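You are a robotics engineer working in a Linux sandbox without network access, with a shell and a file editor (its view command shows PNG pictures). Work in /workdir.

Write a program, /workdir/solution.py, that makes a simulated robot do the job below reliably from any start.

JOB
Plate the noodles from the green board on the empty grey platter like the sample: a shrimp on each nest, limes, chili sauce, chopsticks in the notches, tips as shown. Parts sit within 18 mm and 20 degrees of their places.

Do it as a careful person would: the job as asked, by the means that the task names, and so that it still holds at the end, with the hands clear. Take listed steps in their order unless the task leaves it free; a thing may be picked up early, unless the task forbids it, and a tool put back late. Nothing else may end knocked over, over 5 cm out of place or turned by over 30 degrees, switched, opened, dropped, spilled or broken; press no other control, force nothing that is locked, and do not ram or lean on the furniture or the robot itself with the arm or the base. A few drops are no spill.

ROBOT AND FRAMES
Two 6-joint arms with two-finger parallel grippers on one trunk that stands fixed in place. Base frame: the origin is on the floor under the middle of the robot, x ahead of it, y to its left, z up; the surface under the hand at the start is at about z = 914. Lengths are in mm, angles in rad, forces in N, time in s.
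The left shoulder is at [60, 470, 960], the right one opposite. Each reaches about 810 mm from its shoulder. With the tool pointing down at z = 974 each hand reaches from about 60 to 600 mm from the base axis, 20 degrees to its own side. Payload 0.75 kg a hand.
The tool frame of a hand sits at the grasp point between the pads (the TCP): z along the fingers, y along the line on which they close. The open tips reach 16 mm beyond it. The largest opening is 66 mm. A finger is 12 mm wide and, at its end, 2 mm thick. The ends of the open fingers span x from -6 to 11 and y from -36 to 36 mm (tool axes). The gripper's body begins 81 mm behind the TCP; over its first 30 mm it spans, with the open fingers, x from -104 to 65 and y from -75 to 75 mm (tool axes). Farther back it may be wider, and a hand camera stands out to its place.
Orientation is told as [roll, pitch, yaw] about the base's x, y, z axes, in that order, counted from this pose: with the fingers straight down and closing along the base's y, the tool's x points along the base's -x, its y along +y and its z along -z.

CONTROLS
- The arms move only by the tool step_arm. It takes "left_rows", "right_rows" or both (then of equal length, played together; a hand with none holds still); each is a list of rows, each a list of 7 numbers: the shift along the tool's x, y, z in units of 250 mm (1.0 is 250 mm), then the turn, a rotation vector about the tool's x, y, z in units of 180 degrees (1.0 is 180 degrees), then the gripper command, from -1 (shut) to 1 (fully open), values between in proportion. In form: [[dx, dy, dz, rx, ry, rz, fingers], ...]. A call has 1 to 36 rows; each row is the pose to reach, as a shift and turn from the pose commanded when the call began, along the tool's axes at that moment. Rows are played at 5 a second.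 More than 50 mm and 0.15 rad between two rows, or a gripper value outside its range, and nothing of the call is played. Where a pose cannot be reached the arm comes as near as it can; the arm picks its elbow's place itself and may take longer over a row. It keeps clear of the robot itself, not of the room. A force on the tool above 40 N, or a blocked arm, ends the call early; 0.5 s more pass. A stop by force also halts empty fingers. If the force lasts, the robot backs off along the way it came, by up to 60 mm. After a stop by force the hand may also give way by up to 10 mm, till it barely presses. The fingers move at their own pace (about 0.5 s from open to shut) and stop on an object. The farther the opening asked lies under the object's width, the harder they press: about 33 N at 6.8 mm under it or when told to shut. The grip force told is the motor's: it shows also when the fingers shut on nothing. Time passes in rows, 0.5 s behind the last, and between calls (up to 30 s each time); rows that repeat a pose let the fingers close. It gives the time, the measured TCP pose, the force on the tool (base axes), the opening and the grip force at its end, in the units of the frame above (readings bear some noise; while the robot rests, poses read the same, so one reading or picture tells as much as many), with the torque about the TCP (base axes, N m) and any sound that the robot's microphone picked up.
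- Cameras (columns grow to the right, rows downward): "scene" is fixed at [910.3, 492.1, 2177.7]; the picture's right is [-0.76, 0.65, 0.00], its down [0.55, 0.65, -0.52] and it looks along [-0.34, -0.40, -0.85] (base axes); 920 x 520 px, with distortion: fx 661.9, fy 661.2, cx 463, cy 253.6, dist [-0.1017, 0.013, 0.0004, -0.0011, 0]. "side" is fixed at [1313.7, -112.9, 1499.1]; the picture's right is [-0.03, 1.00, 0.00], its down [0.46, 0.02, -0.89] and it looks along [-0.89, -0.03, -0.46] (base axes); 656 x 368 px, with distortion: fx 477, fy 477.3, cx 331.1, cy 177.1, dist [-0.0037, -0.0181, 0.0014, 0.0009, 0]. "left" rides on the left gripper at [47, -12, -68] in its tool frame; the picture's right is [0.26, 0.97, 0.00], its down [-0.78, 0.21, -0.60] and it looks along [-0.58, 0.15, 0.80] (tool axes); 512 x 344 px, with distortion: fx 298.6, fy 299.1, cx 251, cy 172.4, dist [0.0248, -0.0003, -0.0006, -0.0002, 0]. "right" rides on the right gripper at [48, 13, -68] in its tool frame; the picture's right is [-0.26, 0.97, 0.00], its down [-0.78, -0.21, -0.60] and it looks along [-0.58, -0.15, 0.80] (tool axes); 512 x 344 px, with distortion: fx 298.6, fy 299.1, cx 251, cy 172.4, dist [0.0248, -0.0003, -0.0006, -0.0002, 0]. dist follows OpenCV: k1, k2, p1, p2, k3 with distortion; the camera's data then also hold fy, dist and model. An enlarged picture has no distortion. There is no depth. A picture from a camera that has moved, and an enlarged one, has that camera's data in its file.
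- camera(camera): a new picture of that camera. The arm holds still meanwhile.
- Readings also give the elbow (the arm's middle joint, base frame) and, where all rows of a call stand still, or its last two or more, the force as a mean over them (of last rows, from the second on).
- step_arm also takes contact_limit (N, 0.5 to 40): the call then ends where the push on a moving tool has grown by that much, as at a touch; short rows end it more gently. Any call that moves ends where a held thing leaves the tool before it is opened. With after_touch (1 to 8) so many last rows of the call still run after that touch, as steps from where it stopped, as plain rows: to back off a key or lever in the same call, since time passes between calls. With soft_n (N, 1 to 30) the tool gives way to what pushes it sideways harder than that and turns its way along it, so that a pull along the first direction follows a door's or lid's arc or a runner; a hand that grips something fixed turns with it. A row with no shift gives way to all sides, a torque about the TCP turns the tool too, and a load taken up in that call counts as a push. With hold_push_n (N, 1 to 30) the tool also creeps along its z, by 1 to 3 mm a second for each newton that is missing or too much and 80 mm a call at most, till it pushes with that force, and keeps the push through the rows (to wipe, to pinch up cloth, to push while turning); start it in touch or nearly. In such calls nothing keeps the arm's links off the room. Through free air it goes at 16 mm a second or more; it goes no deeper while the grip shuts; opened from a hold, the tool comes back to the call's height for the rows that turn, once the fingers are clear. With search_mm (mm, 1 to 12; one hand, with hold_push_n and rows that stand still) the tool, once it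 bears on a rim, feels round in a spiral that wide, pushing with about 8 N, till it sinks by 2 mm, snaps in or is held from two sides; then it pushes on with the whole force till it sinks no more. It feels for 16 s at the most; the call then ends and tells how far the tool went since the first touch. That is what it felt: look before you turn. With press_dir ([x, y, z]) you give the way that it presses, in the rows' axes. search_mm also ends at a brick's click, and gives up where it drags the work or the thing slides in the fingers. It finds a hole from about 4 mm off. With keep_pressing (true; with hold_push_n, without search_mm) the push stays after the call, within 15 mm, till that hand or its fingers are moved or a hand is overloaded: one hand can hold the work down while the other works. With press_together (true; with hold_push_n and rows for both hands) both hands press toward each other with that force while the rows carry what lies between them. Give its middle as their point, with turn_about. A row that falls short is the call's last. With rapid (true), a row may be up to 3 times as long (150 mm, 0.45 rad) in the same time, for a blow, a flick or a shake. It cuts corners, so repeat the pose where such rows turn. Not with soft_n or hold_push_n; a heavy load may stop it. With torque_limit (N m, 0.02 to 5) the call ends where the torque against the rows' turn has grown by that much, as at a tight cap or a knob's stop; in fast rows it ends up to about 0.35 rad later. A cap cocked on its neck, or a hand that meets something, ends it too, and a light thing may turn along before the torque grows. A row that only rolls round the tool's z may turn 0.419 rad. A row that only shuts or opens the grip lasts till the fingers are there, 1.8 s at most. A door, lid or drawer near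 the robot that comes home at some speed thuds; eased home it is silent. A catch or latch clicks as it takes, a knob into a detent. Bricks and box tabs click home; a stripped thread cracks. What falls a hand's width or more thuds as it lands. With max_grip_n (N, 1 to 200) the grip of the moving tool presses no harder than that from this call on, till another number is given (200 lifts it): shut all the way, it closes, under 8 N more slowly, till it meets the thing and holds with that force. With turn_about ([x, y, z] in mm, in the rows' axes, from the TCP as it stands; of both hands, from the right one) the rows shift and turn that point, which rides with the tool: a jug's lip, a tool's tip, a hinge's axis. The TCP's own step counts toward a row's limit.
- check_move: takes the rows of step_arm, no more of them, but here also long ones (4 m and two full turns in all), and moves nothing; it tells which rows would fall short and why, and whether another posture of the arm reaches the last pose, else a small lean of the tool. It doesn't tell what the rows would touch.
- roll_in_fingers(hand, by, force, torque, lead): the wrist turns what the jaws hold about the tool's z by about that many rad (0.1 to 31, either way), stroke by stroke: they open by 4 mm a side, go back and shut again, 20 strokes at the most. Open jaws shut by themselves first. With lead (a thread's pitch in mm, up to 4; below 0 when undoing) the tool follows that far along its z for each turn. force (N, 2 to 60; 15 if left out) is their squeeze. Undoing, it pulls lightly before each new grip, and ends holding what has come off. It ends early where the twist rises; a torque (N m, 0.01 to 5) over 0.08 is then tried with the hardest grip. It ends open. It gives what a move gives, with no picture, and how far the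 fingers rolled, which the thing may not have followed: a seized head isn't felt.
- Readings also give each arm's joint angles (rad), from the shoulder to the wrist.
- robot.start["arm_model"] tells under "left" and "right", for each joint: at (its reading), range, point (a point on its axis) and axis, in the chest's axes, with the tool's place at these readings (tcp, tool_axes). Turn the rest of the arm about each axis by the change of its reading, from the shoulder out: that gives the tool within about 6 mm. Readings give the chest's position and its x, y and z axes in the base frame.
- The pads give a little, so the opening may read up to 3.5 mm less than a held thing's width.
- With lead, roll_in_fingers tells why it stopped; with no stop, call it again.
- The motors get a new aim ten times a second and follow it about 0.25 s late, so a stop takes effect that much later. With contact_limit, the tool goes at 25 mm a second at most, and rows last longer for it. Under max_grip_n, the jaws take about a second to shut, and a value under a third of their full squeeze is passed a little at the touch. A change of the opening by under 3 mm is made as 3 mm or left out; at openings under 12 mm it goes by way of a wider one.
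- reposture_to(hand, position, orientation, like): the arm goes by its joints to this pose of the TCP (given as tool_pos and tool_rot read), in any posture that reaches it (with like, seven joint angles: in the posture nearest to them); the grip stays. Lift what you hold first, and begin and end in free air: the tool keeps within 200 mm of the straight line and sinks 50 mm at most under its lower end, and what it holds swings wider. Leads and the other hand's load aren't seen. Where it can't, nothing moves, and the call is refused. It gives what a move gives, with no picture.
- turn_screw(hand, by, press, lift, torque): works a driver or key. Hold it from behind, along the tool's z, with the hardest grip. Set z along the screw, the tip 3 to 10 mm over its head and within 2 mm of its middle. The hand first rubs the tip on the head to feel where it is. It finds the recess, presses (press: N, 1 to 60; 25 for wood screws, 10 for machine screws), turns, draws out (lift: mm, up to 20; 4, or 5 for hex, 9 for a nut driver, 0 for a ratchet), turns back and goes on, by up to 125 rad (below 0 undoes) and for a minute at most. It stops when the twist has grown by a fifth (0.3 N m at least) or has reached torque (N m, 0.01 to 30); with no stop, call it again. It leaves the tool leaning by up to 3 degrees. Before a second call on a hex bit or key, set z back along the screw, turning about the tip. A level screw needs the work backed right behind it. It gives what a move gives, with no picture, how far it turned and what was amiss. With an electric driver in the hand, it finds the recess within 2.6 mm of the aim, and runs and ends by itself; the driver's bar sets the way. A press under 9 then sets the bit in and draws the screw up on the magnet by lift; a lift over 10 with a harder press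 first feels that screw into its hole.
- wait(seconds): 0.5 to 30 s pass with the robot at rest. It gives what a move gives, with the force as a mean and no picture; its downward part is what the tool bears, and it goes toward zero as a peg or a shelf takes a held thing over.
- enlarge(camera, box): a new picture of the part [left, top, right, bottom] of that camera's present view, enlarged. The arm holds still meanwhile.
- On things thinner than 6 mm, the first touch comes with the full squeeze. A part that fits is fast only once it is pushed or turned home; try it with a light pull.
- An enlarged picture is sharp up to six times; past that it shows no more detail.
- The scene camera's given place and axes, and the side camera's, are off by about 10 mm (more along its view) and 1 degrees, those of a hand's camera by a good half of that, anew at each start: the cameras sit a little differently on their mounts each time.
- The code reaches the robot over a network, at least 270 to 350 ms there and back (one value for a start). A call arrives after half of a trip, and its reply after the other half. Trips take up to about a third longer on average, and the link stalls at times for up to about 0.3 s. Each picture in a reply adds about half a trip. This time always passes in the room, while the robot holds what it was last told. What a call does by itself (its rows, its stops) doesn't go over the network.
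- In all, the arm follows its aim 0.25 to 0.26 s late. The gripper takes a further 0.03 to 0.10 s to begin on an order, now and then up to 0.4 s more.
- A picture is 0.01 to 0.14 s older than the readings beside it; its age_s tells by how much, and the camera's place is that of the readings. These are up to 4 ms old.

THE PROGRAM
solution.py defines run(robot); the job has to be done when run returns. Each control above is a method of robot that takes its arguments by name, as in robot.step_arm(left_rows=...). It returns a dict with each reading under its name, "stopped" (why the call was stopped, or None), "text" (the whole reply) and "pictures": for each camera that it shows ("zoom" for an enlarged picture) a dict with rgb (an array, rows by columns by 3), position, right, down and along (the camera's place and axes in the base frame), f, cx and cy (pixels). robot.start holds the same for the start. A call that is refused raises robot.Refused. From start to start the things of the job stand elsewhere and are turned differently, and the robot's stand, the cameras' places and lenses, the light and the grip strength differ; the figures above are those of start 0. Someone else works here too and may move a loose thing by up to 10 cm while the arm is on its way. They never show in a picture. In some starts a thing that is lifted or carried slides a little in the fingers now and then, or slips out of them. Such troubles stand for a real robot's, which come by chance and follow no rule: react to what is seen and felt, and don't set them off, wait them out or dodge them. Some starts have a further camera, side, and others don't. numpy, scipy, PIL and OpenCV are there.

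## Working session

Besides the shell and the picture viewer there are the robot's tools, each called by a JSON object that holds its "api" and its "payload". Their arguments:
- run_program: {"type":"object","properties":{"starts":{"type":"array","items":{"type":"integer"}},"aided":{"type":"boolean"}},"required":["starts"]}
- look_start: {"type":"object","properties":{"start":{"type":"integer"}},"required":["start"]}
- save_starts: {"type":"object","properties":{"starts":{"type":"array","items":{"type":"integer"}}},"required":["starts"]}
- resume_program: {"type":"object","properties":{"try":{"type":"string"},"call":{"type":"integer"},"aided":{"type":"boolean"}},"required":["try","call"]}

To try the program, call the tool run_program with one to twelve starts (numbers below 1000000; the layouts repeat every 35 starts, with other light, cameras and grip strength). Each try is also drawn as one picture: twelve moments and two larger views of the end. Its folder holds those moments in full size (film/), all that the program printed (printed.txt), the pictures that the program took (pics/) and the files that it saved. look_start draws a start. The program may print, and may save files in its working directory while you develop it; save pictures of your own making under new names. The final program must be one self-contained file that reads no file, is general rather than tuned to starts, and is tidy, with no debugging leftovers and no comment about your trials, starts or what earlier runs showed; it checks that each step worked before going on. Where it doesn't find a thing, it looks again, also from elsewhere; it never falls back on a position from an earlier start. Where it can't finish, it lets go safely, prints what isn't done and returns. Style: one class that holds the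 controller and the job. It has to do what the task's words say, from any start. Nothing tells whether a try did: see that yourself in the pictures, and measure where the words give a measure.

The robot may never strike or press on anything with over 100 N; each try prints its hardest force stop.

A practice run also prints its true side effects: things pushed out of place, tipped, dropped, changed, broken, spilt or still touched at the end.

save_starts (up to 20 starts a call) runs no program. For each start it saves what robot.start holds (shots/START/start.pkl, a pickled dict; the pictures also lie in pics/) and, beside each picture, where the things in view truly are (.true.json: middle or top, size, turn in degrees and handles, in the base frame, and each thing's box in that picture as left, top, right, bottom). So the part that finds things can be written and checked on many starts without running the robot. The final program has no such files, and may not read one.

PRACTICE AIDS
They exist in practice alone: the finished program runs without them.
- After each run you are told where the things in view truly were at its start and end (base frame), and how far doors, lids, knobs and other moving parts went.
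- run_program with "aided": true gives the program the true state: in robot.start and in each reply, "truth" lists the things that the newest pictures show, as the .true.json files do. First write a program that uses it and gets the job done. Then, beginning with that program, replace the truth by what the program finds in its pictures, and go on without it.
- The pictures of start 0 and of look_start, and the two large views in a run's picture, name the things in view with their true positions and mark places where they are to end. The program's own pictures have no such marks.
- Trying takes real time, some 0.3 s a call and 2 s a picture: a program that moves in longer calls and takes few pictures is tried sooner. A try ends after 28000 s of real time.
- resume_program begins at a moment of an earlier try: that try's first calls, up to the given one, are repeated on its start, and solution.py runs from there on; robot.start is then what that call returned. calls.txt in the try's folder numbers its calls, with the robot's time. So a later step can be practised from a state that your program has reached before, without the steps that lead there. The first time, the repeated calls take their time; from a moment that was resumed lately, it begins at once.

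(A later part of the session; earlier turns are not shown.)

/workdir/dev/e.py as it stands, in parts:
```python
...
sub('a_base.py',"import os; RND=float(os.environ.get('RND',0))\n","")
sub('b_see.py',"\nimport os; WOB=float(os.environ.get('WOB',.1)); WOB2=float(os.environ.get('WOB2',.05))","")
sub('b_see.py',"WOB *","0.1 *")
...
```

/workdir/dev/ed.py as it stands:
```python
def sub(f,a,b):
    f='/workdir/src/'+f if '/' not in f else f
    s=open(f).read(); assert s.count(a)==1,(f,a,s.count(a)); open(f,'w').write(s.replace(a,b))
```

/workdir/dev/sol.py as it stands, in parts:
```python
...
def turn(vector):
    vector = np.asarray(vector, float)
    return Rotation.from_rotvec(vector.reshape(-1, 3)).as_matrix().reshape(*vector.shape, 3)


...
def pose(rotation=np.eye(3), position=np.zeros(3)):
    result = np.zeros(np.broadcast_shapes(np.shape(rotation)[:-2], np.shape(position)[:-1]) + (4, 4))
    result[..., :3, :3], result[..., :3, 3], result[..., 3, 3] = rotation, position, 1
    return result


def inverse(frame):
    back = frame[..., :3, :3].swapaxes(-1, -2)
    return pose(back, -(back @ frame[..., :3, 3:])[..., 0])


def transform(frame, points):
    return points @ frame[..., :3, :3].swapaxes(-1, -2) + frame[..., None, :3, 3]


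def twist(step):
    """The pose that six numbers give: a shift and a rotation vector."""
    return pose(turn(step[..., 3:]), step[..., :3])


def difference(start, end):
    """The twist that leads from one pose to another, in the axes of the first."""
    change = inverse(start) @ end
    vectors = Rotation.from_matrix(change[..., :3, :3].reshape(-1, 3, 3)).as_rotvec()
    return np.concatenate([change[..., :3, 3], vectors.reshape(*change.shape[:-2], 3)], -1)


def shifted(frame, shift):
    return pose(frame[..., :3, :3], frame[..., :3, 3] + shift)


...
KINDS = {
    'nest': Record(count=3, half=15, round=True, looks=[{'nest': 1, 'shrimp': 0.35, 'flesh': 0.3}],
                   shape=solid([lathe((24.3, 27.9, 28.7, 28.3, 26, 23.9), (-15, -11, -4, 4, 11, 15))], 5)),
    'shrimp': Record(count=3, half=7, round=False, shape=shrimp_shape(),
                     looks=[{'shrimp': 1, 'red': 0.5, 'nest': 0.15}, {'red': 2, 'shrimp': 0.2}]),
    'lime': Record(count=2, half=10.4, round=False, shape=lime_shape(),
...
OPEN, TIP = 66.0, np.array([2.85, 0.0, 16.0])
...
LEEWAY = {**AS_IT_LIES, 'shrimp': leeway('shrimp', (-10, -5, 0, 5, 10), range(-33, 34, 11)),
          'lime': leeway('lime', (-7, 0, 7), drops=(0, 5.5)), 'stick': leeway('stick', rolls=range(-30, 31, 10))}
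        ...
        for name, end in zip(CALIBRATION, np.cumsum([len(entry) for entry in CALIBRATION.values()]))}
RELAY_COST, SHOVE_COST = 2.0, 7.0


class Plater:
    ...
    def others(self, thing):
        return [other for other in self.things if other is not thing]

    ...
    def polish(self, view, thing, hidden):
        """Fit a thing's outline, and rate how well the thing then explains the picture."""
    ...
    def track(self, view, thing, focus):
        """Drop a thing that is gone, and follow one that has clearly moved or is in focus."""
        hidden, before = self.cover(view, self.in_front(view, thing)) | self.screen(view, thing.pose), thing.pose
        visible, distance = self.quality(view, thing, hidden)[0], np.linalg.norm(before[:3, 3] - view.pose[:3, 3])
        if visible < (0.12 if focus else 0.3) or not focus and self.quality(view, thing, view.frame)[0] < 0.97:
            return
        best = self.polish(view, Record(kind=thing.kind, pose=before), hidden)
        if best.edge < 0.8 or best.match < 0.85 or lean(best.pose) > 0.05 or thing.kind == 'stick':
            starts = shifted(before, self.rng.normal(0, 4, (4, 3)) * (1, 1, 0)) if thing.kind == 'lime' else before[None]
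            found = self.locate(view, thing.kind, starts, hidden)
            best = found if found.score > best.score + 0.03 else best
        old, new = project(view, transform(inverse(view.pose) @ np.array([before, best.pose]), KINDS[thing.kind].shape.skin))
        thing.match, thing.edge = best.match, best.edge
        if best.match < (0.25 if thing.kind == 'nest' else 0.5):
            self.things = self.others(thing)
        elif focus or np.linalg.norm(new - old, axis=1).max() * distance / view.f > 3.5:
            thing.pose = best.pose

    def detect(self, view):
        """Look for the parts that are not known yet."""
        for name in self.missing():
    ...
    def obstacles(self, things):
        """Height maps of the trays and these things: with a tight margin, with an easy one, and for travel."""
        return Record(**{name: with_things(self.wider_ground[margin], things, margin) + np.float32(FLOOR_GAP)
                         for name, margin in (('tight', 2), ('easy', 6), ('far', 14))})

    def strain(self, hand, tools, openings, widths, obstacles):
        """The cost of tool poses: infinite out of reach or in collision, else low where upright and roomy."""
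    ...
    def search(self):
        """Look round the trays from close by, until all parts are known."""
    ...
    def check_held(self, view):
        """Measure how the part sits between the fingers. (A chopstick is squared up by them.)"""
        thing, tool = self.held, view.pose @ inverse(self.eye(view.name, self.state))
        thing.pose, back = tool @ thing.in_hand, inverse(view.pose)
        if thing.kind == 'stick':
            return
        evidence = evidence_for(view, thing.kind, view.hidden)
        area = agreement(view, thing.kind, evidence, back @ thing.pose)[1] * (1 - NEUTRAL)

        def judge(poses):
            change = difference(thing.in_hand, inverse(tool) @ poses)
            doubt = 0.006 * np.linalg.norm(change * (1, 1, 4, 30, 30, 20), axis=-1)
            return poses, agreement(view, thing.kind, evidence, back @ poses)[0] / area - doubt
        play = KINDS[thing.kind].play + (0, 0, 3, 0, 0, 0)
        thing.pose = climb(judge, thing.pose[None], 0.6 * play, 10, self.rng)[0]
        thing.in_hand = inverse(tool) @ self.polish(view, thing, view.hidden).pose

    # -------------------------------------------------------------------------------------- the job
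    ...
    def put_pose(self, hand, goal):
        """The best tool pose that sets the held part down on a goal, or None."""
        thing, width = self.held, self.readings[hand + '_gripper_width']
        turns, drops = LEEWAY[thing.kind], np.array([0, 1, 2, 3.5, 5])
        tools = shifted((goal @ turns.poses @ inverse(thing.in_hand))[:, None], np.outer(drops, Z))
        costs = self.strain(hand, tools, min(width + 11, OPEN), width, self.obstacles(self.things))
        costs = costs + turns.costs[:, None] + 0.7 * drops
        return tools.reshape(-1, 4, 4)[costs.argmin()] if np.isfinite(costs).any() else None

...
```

```bash
cd /workdir/runs; awk '/^\[(11[2-9]|12[0-2]) /' 024_start261/dbg.txt | cut -c1-150;  echo; awk '/^\[(20[89]|21[0-5]) /' 024_start261/dbg.txt | cut -c1-150; echo; awk '/^\[(40[3-9]|41[0-2]) /' 024_start261/dbg.txt | cut -c1-150; echo; awk '/^\[(27[6-9]|28[0-5]) /' 024_start269/dbg.txt | cut -c1-150
```

```text
[112 318s]    move r 3 to [434.  -40.7 953.3] err [-0.3  0.  -1.1] 0.5 up -2.9 w 53.3 5.0   
[113 320s]    fingers 0.0 -> 53.3 4.7 
[114 323s]    move r 24 to [573.8 -92.  959.9] err [-1.  -1.1 -1.1] 0.3 up -0.2 w 53.3 5.2   
[115 323s]   held nest shift(tool) [-2.7 -0.7  0.2] turn [-2.1 -5.5  1.1] m0.84 e0.69 err [ 3.4  0.6 -2.5] yaw 0 tilt 6/3
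[115 323s]   see right p8 
[116 325s]    fingers 0.0 -> 53.3 4.8 
[117 329s]    move r 24 to [434.  -40.7 959.3] err [-1.9  0.9 -2.2] 0.3 up 0.8 w 53.3 5.0   
[118 330s]    move r 6 to [434.  -40.7 951.3] err [-0.1 -0.3  0.6] 0.3 up 1.0 w 53.3 5.2   
[119 332s]    move r 3 to [434.  -40.7 944.3] err [ 1.  -0.5  0.4] 0.3 up 1.2 w 53.3 4.7   
[120 333s]    fingers 64.3 -> 64.3 0.0 
[121 335s]    move r 10 to [431.7 -59.4 990.2] err [ 1.3 -0.7  0.4] 0.2 up -2.9 w 64.3 0.2   
[122 335s]   see right p9 b10 

[208 548s]    move r 3 to [405.7  75.5 944.3] err [-0.6 -1.  -1.8] 0.3 up -2.6 w 42.1 4.7   
[209 549s]    fingers 0.0 -> 42.1 4.5 
[210 554s]    move r 24 to [635.9 -82.5 989.9] err [-0.4 -0.7 -0.3] 0.5 up 0.2 w 42.1 4.7   
[211 554s]   held shrimp shift(tool) [-2.6 -0.2  3. ] turn [-6.2  4.3 -4.3] m0.38 e0.35 err [ 1.2 -1.6 -0.4] yaw -0 tilt 22/22
[211 554s]   see right p9 
[212 556s]    fingers 0.0 -> 42.1 4.8 
[213 560s]    move r 24 to [405.7  75.5 950.3] err [-1.8  1.6 -1.6] 0.1 up -1.6 w 42.1 4.6   
[214 561s]    move r 6 to [405.7  75.5 942.3] err [0.7 0.4 0.3] 0.1 up 1.2 w 42.1 4.9   
[215 563s]    move r 3 to [405.7  75.5 935.3] err [ 0.   0.2 -1.1] 0.2 up 4.1 w 42.1 4.7   

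[403 1001s]    fingers 14.6 -> 20.0 10.0 
[404 1006s]    move r 24 to [541.9 -27.8 959.5] err [ 0.3 -0.8  0.4] 0.2 up -0.8 w 20.0 9.6   
[405 1006s]   held lime shift(tool) [-0.6  0.7  0.3] turn [-2.4 -0.7 -4.1] m0.85 e0.74 err [ 1.1  0.9 -0.7] yaw 3 tilt 1/1
[405 1006s]   see right p10 
[406 1008s]    fingers 14.6 -> 20.0 9.8 
[407 1012s]    move r 24 to [381.4  54.6 948.5] err [ 0.3  0.5 -0.6] 0.3 up 0.1 w 20.0 9.7   
[408 1013s]    move r 6 to [381.4  54.6 940.5] err [ 0.7 -0.1  0.7] 0.2 up 1.4 w 20.0 9.5   
[409 1015s]    move r 3 to [381.4  54.6 933.5] err [ 0.9 -0.5 -0.1] 0.3 up 2.2 w 20.0 9.6   
[410 1016s]    fingers 31.0 -> 30.4 0.1 
[411 1018s]    move r 10 to [384.2  33.6 979. ] err [1.6 0.3 0.1] 0.3 up -1.2 w 31.0 0.1   
[412 1018s]   see right b10 

[276 728s]    fingers 14.6 -> 19.7 11.7 
[277 734s]    move r 24 to [577.6 -55.6 960.1] err [ 0.8  0.9 -3.5] 0.4 up 0.6 w 19.7 10.6   
[278 734s]   held lime shift(tool) [ 1.4  1.5 -0.2] turn [-5.3  1.1 -3.5] m0.85 e0.67 err [-0.2  0.1  0.6] yaw 5 tilt 3/1
[278 734s]   see right p10 
[279 736s]    fingers 14.6 -> 19.7 11.1 
[280 741s]    move r 24 to [349.  -64.2 954.2] err [-0.2 -0.5  1.9] 0.4 up 1.5 w 19.7 11.2   
[281 742s]    move r 6 to [349.  -64.2 946.2] err [0.4 0.3 0.9] 0.4 up 1.0 w 19.7 11.4   
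[282 744s]    move r 3 to [349.  -64.2 939.2] err [0.1 0.3 0.2] 0.3 up 1.9 w 19.7 11.0   
[283 745s]    fingers 30.7 -> 30.5 0.0 
[284 747s]    move r 10 to [349.2 -90.6 981.5] err [ 0.4  0.5 -0.2] 0.2 up -2.0 w 30.7 0.0   
[285 747s]   see right p8 b10 
```

```bash
cd /workdir/dev; cat > ye.py <<'E'
import re,glob,sys,numpy as np
kind=sys.argv[1]; O={}
for d in sorted(sum([glob.glob(f'/workdir/runs/{a}*') for a in sys.argv[2:]],[])):
    cam=None
    for l in open(d+'/dbg.txt'):
        m=re.search(r'see (\w+)',l)
        if m: cam='scene' if m[1]=='scene' else 'hand'
        m=re.search(rf'(NEW|upd|held) {kind} .* m([-\d.]+) e([\d.]+) err \[ *([-\d.]+) +([-\d.]+) +([-\d.]+) *\] yaw (-?\d+) tilt (\d+)/(\d+)',l)
        if m:
            z=re.search(r' ([\d.]+) *\] (by|m)',l); top=bool(z and float(z[1])>950)
            O.setdefault((m[1],cam if m[1]!='held' else '',top),[]).append([float(x) for x in m.groups()[1:]])
for k,v in sorted(O.items()):
    v=np.array(v); y=(v[:,5]+90)%180-90; print(k,len(v),'match',np.percentile(v[:,0],[5,50]).round(2),'yaw',np.percentile(y,[0,5,25,50,75,95,100]).round(),'pos',np.percentile(np.linalg.norm(v[:,2:4],axis=1),[50,95,100]).round(1),'z',np.percentile(v[:,4],[5,50,95]).round(1),'tilt',np.percentile((v[:,6]-v[:,7]+60)%120-60,[5,50,95]).round())
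E
python ye.py shrimp 024; python ye.py lime 024; python ye.py nest 024
```

```text
('NEW', 'scene', False) 28 match [0.92 0.98] yaw [-1. -1. -0.  0.  1.  4. 22.] pos [1.6 2.7 3.1] z [0.6 0.6 0.6] tilt [0. 0. 0.]
('held', '', False) 52 match [0.47 0.74] yaw [-11.  -9.  -5.  -3.   0.   4.  11.] pos [1.4 4.1 7.2] z [-1.5  0.1  1.6] tilt [0. 5. 9.]
('upd', 'hand', False) 79 match [0.73 0.88] yaw [-10.  -5.  -3.  -2.   0.   2.   4.] pos [1.3 2.5 3.3] z [0.6 0.6 0.6] tilt [0. 0. 0.]
('upd', 'hand', True) 27 match [0.6  0.78] yaw [-11.  -7.  -4.  -2.  -2.   0.   2.] pos [1.9 2.9 3. ] z [0.6 0.6 0.6] tilt [0. 0. 0.]
('upd', 'scene', False) 3 match [0.9  0.91] yaw [-6. -6. -6. -5.  0.  4.  5.] pos [1.  1.7 1.8] z [-1.1  0.6  0.6] tilt [-2.  0.  0.]
('upd', 'scene', True) 4 match [0.78 0.88] yaw [-3. -3. -2. -2. -0.  2.  2.] pos [1.2 2.2 2.3] z [0.6 0.6 0.6] tilt [0. 0. 0.]
('NEW', 'scene', False) 28 match [0.73 0.89] yaw [-2. -2.  0.  0.  0.  1.  3.] pos [ 0.9  8.6 13.1] z [0.4 0.4 7.6] tilt [-53.   0.   3.]
('held', '', False) 41 match [0.58 0.81] yaw [-6. -5. -3.  0.  1.  4.  5.] pos [1.2 2.9 4.3] z [-1.9 -0.3 11. ] tilt [-29.   2.   6.]
('upd', 'hand', False) 102 match [0.66 0.85] yaw [-8. -2.  0.  0.  0.  2.  9.] pos [ 1.  10.4 18.9] z [-0.6  0.4  6.5] tilt [-47.   0.   2.]
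('upd', 'scene', False) 10 match [0.55 0.78] yaw [-9. -7. -2. -0.  0.  1.  1.] pos [2.6 8.7 8.9] z [0.2 0.6 8. ] tilt [-60.   0.  23.]
('NEW', 'scene', False) 30 match [0.82 0.91] yaw [0. 0. 0. 0. 0. 0. 0.] pos [1.1 1.8 2.1] z [0.  0.  0.8] tilt [-1.  0.  1.]
('held', '', False) 61 match [0.73 0.87] yaw [0. 0. 0. 0. 0. 0. 0.] pos [1.4 2.9 3.9] z [-2.5 -0.8  1. ] tilt [-3.  2.  8.]
('upd', 'hand', False) 105 match [0.76 0.88] yaw [0. 0. 0. 0. 0. 0. 0.] pos [0.9 2.2 2.8] z [-2.4  0.   0. ] tilt [0. 0. 0.]
```

```bash
cd /workdir/dev; cat > he.py <<'E'
import re,glob,sys,numpy as np
np.set_printoptions(suppress=True,linewidth=200)
kind=sys.argv[1]; O={}
for d in sorted(sum([glob.glob(f'/workdir/runs/{a}*') for a in sys.argv[2:]],[])):
    first=False
    for l in open(d+'/dbg.txt'):
        m=re.search(r'grip w([\d.]+) tilt (\d+)',l)
        if m: w,tilt=float(m[1]),float(m[2]); first=True
        m=re.search(rf'held {kind} shift\(tool\) \[(.*?)\] turn \[(.*?)\] m([-\d.]+) e([\d.]+) err \[(.*?)\] yaw (-?\d+) tilt (\d+)/(\d+)',l)
        if m and first:
            first=False; t=np.array(m[2].split(),float); sh=np.array(m[1].split(),float); e=np.array(m[5].split(),float); y=(float(m[6])+90)%180-90
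            O.setdefault((w,tilt>20),[]).append([y,y+t[2],t[0],t[1],*sh,np.hypot(*e[:2]),float(m[7]),float(m[8])%120,float(m[3])])
for k,v in sorted(O.items()):
    v=np.array(v); p=lambda c:np.percentile(v[:,c],[5,25,50,75,95]).round()
    print(k,len(v),'meas',p(0),'plan',p(1),'rx',p(2),'ry',p(3),'tilt est',p(8),'true',p(9)); print('      shift',p(4),p(5),p(6),'err',p(7))
E
python he.py shrimp 023 024; python he.py lime 023 024
```

```text
(41.0, False) 3 meas [-3. -2. -1.  2.  3.] plan [-4. -3. -2. -1.  0.] rx [0. 1. 2. 4. 5.] ry [ 2.  3.  4.  8. 10.] tilt est [ 3.  4.  4.  8. 12.] true [0. 0. 0. 2. 3.]
      shift [-1. -1. -0.  1.  1.] [-0.  1.  2.  2.  2.] [0. 0. 0. 0. 0.] err [1. 2. 2. 2. 2.]
(41.0, True) 1 meas [-1. -1. -1. -1. -1.] plan [1. 1. 1. 1. 1.] rx [3. 3. 3. 3. 3.] ry [3. 3. 3. 3. 3.] tilt est [4. 4. 4. 4. 4.] true [1. 1. 1. 1. 1.]
      shift [5. 5. 5. 5. 5.] [3. 3. 3. 3. 3.] [-2. -2. -2. -2. -2.] err [7. 7. 7. 7. 7.]
(43.0, False) 2 meas [-6. -6. -6. -5. -5.] plan [-6. -5. -4. -3. -3.] rx [-0.  0.  1.  1.  2.] ry [0. 0. 0. 0. 1.] tilt est [0. 0. 1. 2. 2.] true [0. 0. 0. 0. 0.]
      shift [-0. -0.  0.  0.  0.] [-0. -0. -0. -0. -0.] [1. 1. 1. 1. 1.] err [0. 1. 1. 2. 2.]
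(43.0, True) 15 meas [-8. -4. -3.  2.  8.] plan [-7. -5. -3.  1.  4.] rx [-15.  -5.  -2.   1.   4.] ry [-4. -0.  1.  4.  5.] tilt est [ 3.  6. 10. 17. 23.] true [ 0.  0.  4. 16. 23.]
      shift [-1. -0.  0.  1.  3.] [-2. -0.  0.  0.  1.] [-3. -0.  0.  1.  2.] err [1. 1. 2. 3. 4.]
(44.0, False) 70 meas [-9. -5. -2.  0.  2.] plan [-4. -2. -0.  0.  1.] rx [-9. -5. -3. -1.  4.] ry [-3. -0.  2.  4.  7.] tilt est [ 2.  3.  6.  7. 10.] true [0. 0. 0. 1. 2.]
      shift [-1. -0.  0.  1.  2.] [-2. -1. -0.  1.  2.] [-1.  0.  0.  1.  1.] err [0. 1. 1. 2. 3.]
(44.0, True) 12 meas [-8. -5. -3. -2.  2.] plan [-4. -3. -1.  2.  4.] rx [-5. -3. -2.  1.  4.] ry [-2.  0.  3.  4.  7.] tilt est [3. 3. 6. 8. 9.] true [0. 0. 0. 0. 3.]
      shift [-1. -0.  1.  2.  2.] [-2. -2. -1.  0.  0.] [-2. -1. -0.  1.  1.] err [1. 1. 2. 2. 3.]
(21.5, False) 27 meas [-6. -4. -2. -0.  3.] plan [-4. -2. -2. -0.  1.] rx [-3. -2. -0.  1.  3.] ry [-4. -2.  0.  1.  3.] tilt est [1. 2. 3. 4. 6.] true [ 0.  0.  0.  1. 83.]
      shift [-2. -2. -1. -0.  0.] [-1. -1. -1.  0.  1.] [0. 0. 0. 1. 1.] err [1. 1. 2. 2. 4.]
(21.5, True) 26 meas [-4. -1.  0.  2.  5.] plan [-3. -2. -1.  1.  2.] rx [-4. -1. -0.  1.  2.] ry [-6. -1. -1.  0.  2.] tilt est [1. 1. 2. 3. 7.] true [ 0.  0.  1.  1. 90.]
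      shift [-2. -1. -0.  1.  1.] [-1. -1.  0.  1.  1.] [-1.  0.  0.  1.  1.] err [0. 1. 1. 2. 4.]
(23.0, False) 1 meas [-4. -4. -4. -4. -4.] plan [-0. -0. -0. -0. -0.] rx [1. 1. 1. 1. 1.] ry [3. 3. 3. 3. 3.] tilt est [2. 2. 2. 2. 2.] true [1. 1. 1. 1. 1.]
      shift [-0. -0. -0. -0. -0.] [0. 0. 0. 0. 0.] [-0. -0. -0. -0. -0.] err [1. 1. 1. 1. 1.]
(52.0, False) 26 meas [-4. -1.  0.  1.  3.] plan [-1. -0.  0.  1.  4.] rx [-5. -2. -1.  1.  3.] ry [-5. -4. -1.  1.  7.] tilt est [ 1.  2.  4.  6. 10.] true [0. 0. 0. 0. 1.]
      shift [-2. -1. -1. -0.  1.] [-1. -0.  1.  1.  2.] [0. 0. 1. 1. 1.] err [0. 1. 2. 2. 3.]
(52.0, True) 11 meas [-4. -2. -1.  1.  4.] plan [-4. -1. -1.  2.  4.] rx [-3. -1. -0.  3.  5.] ry [-28.  -7.  -0.   1.   5.] tilt est [ 1.  2.  3.  8. 28.] true [ 0.  1.  1. 30. 54.]
      shift [-1. -1. -1.  0.  2.] [-1. -0.  0.  1.  1.] [-0.  0.  1.  1.  2.] err [0. 1. 2. 2. 4.]
```

```bash
cd /workdir/dev; export OMP_NUM_THREADS=1; python - <<'E'
from ed import sub
sub('e_job.py','''        thing.in_hand = inverse(tool) @ self.polish(view, thing, view.hidden).pose
''','''        seen = inverse(tool) @ self.polish(view, thing, view.hidden).pose
        change = np.append((seen - thing.in_hand)[:3, 3], difference(inverse(thing.in_hand), inverse(seen))[3:] * -1)
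        change *= change ** 2 / (change ** 2 + np.square(IN_HAND_NOISE))
        thing.in_hand = pose(turn(change[3:]) @ thing.in_hand[:3, :3], thing.in_hand[:3, 3] + change[:3])
        thing.pose = tool @ thing.in_hand
''')
sub('e_job.py',"difference(inverse(thing.in_hand), inverse(seen))[3:] * -1)","difference(inverse(seen), inverse(thing.in_hand))[3:])")
sub('b_see.py',"RELAY_COST, SHOVE_COST = 2.0, 7.0\n","RELAY_COST, SHOVE_COST = 2.0, 7.0\nIN_HAND_NOISE = (2.5, 3, 2, 0.25, 0.14, 0.25)  # a smaller slide of a held part, in the tool's axes, is hardly believed\n")
sub('b_see.py','''        if best.match < (0.25 if thing.kind == 'nest' else 0.5):
            self.things = self.others(thing)
        elif focus or np.linalg.norm(new - old, axis=1).max() * distance / view.f > 3.5:
            thing.pose = best.pose
''','''        if best.match < (0.25 if thing.kind == 'nest' else 0.5):
            self.things = self.others(thing)
        elif focus or np.linalg.norm(new - old, axis=1).max() * distance / view.f > 3.5:
            thing.pose = best.pose
        if thing.kind == 'shrimp' and np.linalg.norm(difference(before, best.pose)[3:]) < 0.15:
            thing.pose = pose((before if focus else best.pose)[:3, :3], thing.pose[:3, 3])  # its turn shows best from afar
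''')
sub('e_job.py','''        turns, drops = LEEWAY[thing.kind], np.array([0, 1, 2, 3.5, 5])
        tools = shifted((goal @ turns.poses @ inverse(thing.in_hand))[:, None], np.outer(drops, Z))
        costs = self.strain(hand, tools, min(width + 11, OPEN), width, self.obstacles(self.things))
        costs = costs + turns.costs[:, None] + 0.7 * drops
''','''        kind, turns, drops = KINDS[thing.kind], LEEWAY[thing.kind], np.array([0, 1, 2, 3.5, 5])
        errors = np.vstack([np.zeros(6), self.rng.uniform(-1, 1, (30, 6))])
        exact = (goal @ turns.poses)[:, None]
        rough = exact @ twist(errors * kind.doubt)
        exact_low, rough_low = (transform(poses, kind.shape.skin)[..., 2].min(-1, keepdims=True) for poses in (exact, rough))
        tools = shifted((rough @ inverse(thing.in_hand))[:, :, None], (exact_low - rough_low + drops)[..., None] * Z)
        costs = self.strain(hand, tools, min(width + 11, OPEN), width, self.obstacles(self.things))
        costs = costs + turns.costs[:, None, None] + 3 * np.linalg.norm(errors, axis=1, keepdims=True) + 0.7 * drops
''')
E
python - <<'E'
import sys; sys.path.insert(0,'/workdir/dev')
from sol import *
A=twist(np.array([1,2,3,.3,.5,-.9])); r=np.array([.1,-.05,.2]); B=pose(turn(r)@A[:3,:3],A[:3,3]+1)
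print(difference(inverse(B),inverse(A))[3:])
E
cat lm.py; python lm.py lime 024 | cut -c1-200
```

```text
[ 0.1  -0.05  0.2 ]
# per-attempt table of picks of one kind
import sys,re,glob
kind=sys.argv[1]
for d in sorted(sum([glob.glob(f'/workdir/runs/{a}*') for a in sys.argv[2:]],[])):
    T=open(d+'/dbg.txt').read(); o=[]
    for b in re.split(r'\n(?=\[\d+ \d+s\] MOVE )',T)[1:]:
        h=b.split('\n')[0].split()
        if h[3]!=kind: continue
        if h[5]=='shove': o.append('~'); continue
        g=re.findall(r'grip w([\d.]+) tilt (\d+)',b); f=re.findall(r'fingers 0 -> ([\d.]+)',b); ln=re.search(r'lean (\d+)',b)[1]
        if not f: o.append('(noclose)'); continue
        o.append(f"{h[0][1:]}{h[4][0]}:w{float(g[-1][0]):.0f}t{g[-1][1]}{'L'+ln if int(ln)>3 else ''}:{float(f[0]):.1f}{'✗' if 'PICK FAILED' in b else 'D' if 'held thing' in b else ''}")
    print(d.split('_start')[-1],' '.join(o))
247 (noclose) (noclose) (noclose)
253 (noclose) (noclose) (noclose) ~ (noclose) ~ (noclose) ~ (noclose) (noclose) (noclose)
259 (noclose) (noclose) (noclose) (noclose) (noclose)
261 (noclose) (noclose) (noclose) (noclose)
263 ~ (noclose) (noclose) ~ (noclose) (noclose) (noclose) (noclose) ~ (noclose) (noclose) (noclose)
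264 
268 (noclose) (noclose) (noclose) ~ (noclose) (noclose)
269 (noclose) (noclose) (noclose) (noclose) ~ (noclose) (noclose) (noclose)
274 (noclose) (noclose) ~ (noclose) (noclose)
277 (noclose) (noclose) (noclose) ~ (noclose) (noclose)
```

```bash
cd /workdir; ls; wc -l src/*.py; cat dev/mk.sh; cat solution.py; ls runs 2>/dev/null | tail -5; free -m
```

```text
dev
pics
runs
shots
solution.py
src
src_v1
src_v2
src_v3
start0
  507 src/a_base.py
   92 src/a_grip.py
  386 src/b_see.py
  201 src/c_plan.py
  148 src/d_move.py
  247 src/e_job.py
 1581 total
#!/bin/bash
cd /workdir/src; cat $(ls [a-z]_*.py) > ../dev/sol.py
import sys; sys.path.insert(0,'/workdir/dev')
from harness import run
024_start264
024_start268
024_start269
024_start274
024_start277
               total        used        free      shared  buff/cache   available
Mem:            3984         378        3321          13         535        3606
Swap:              0           0           0
```

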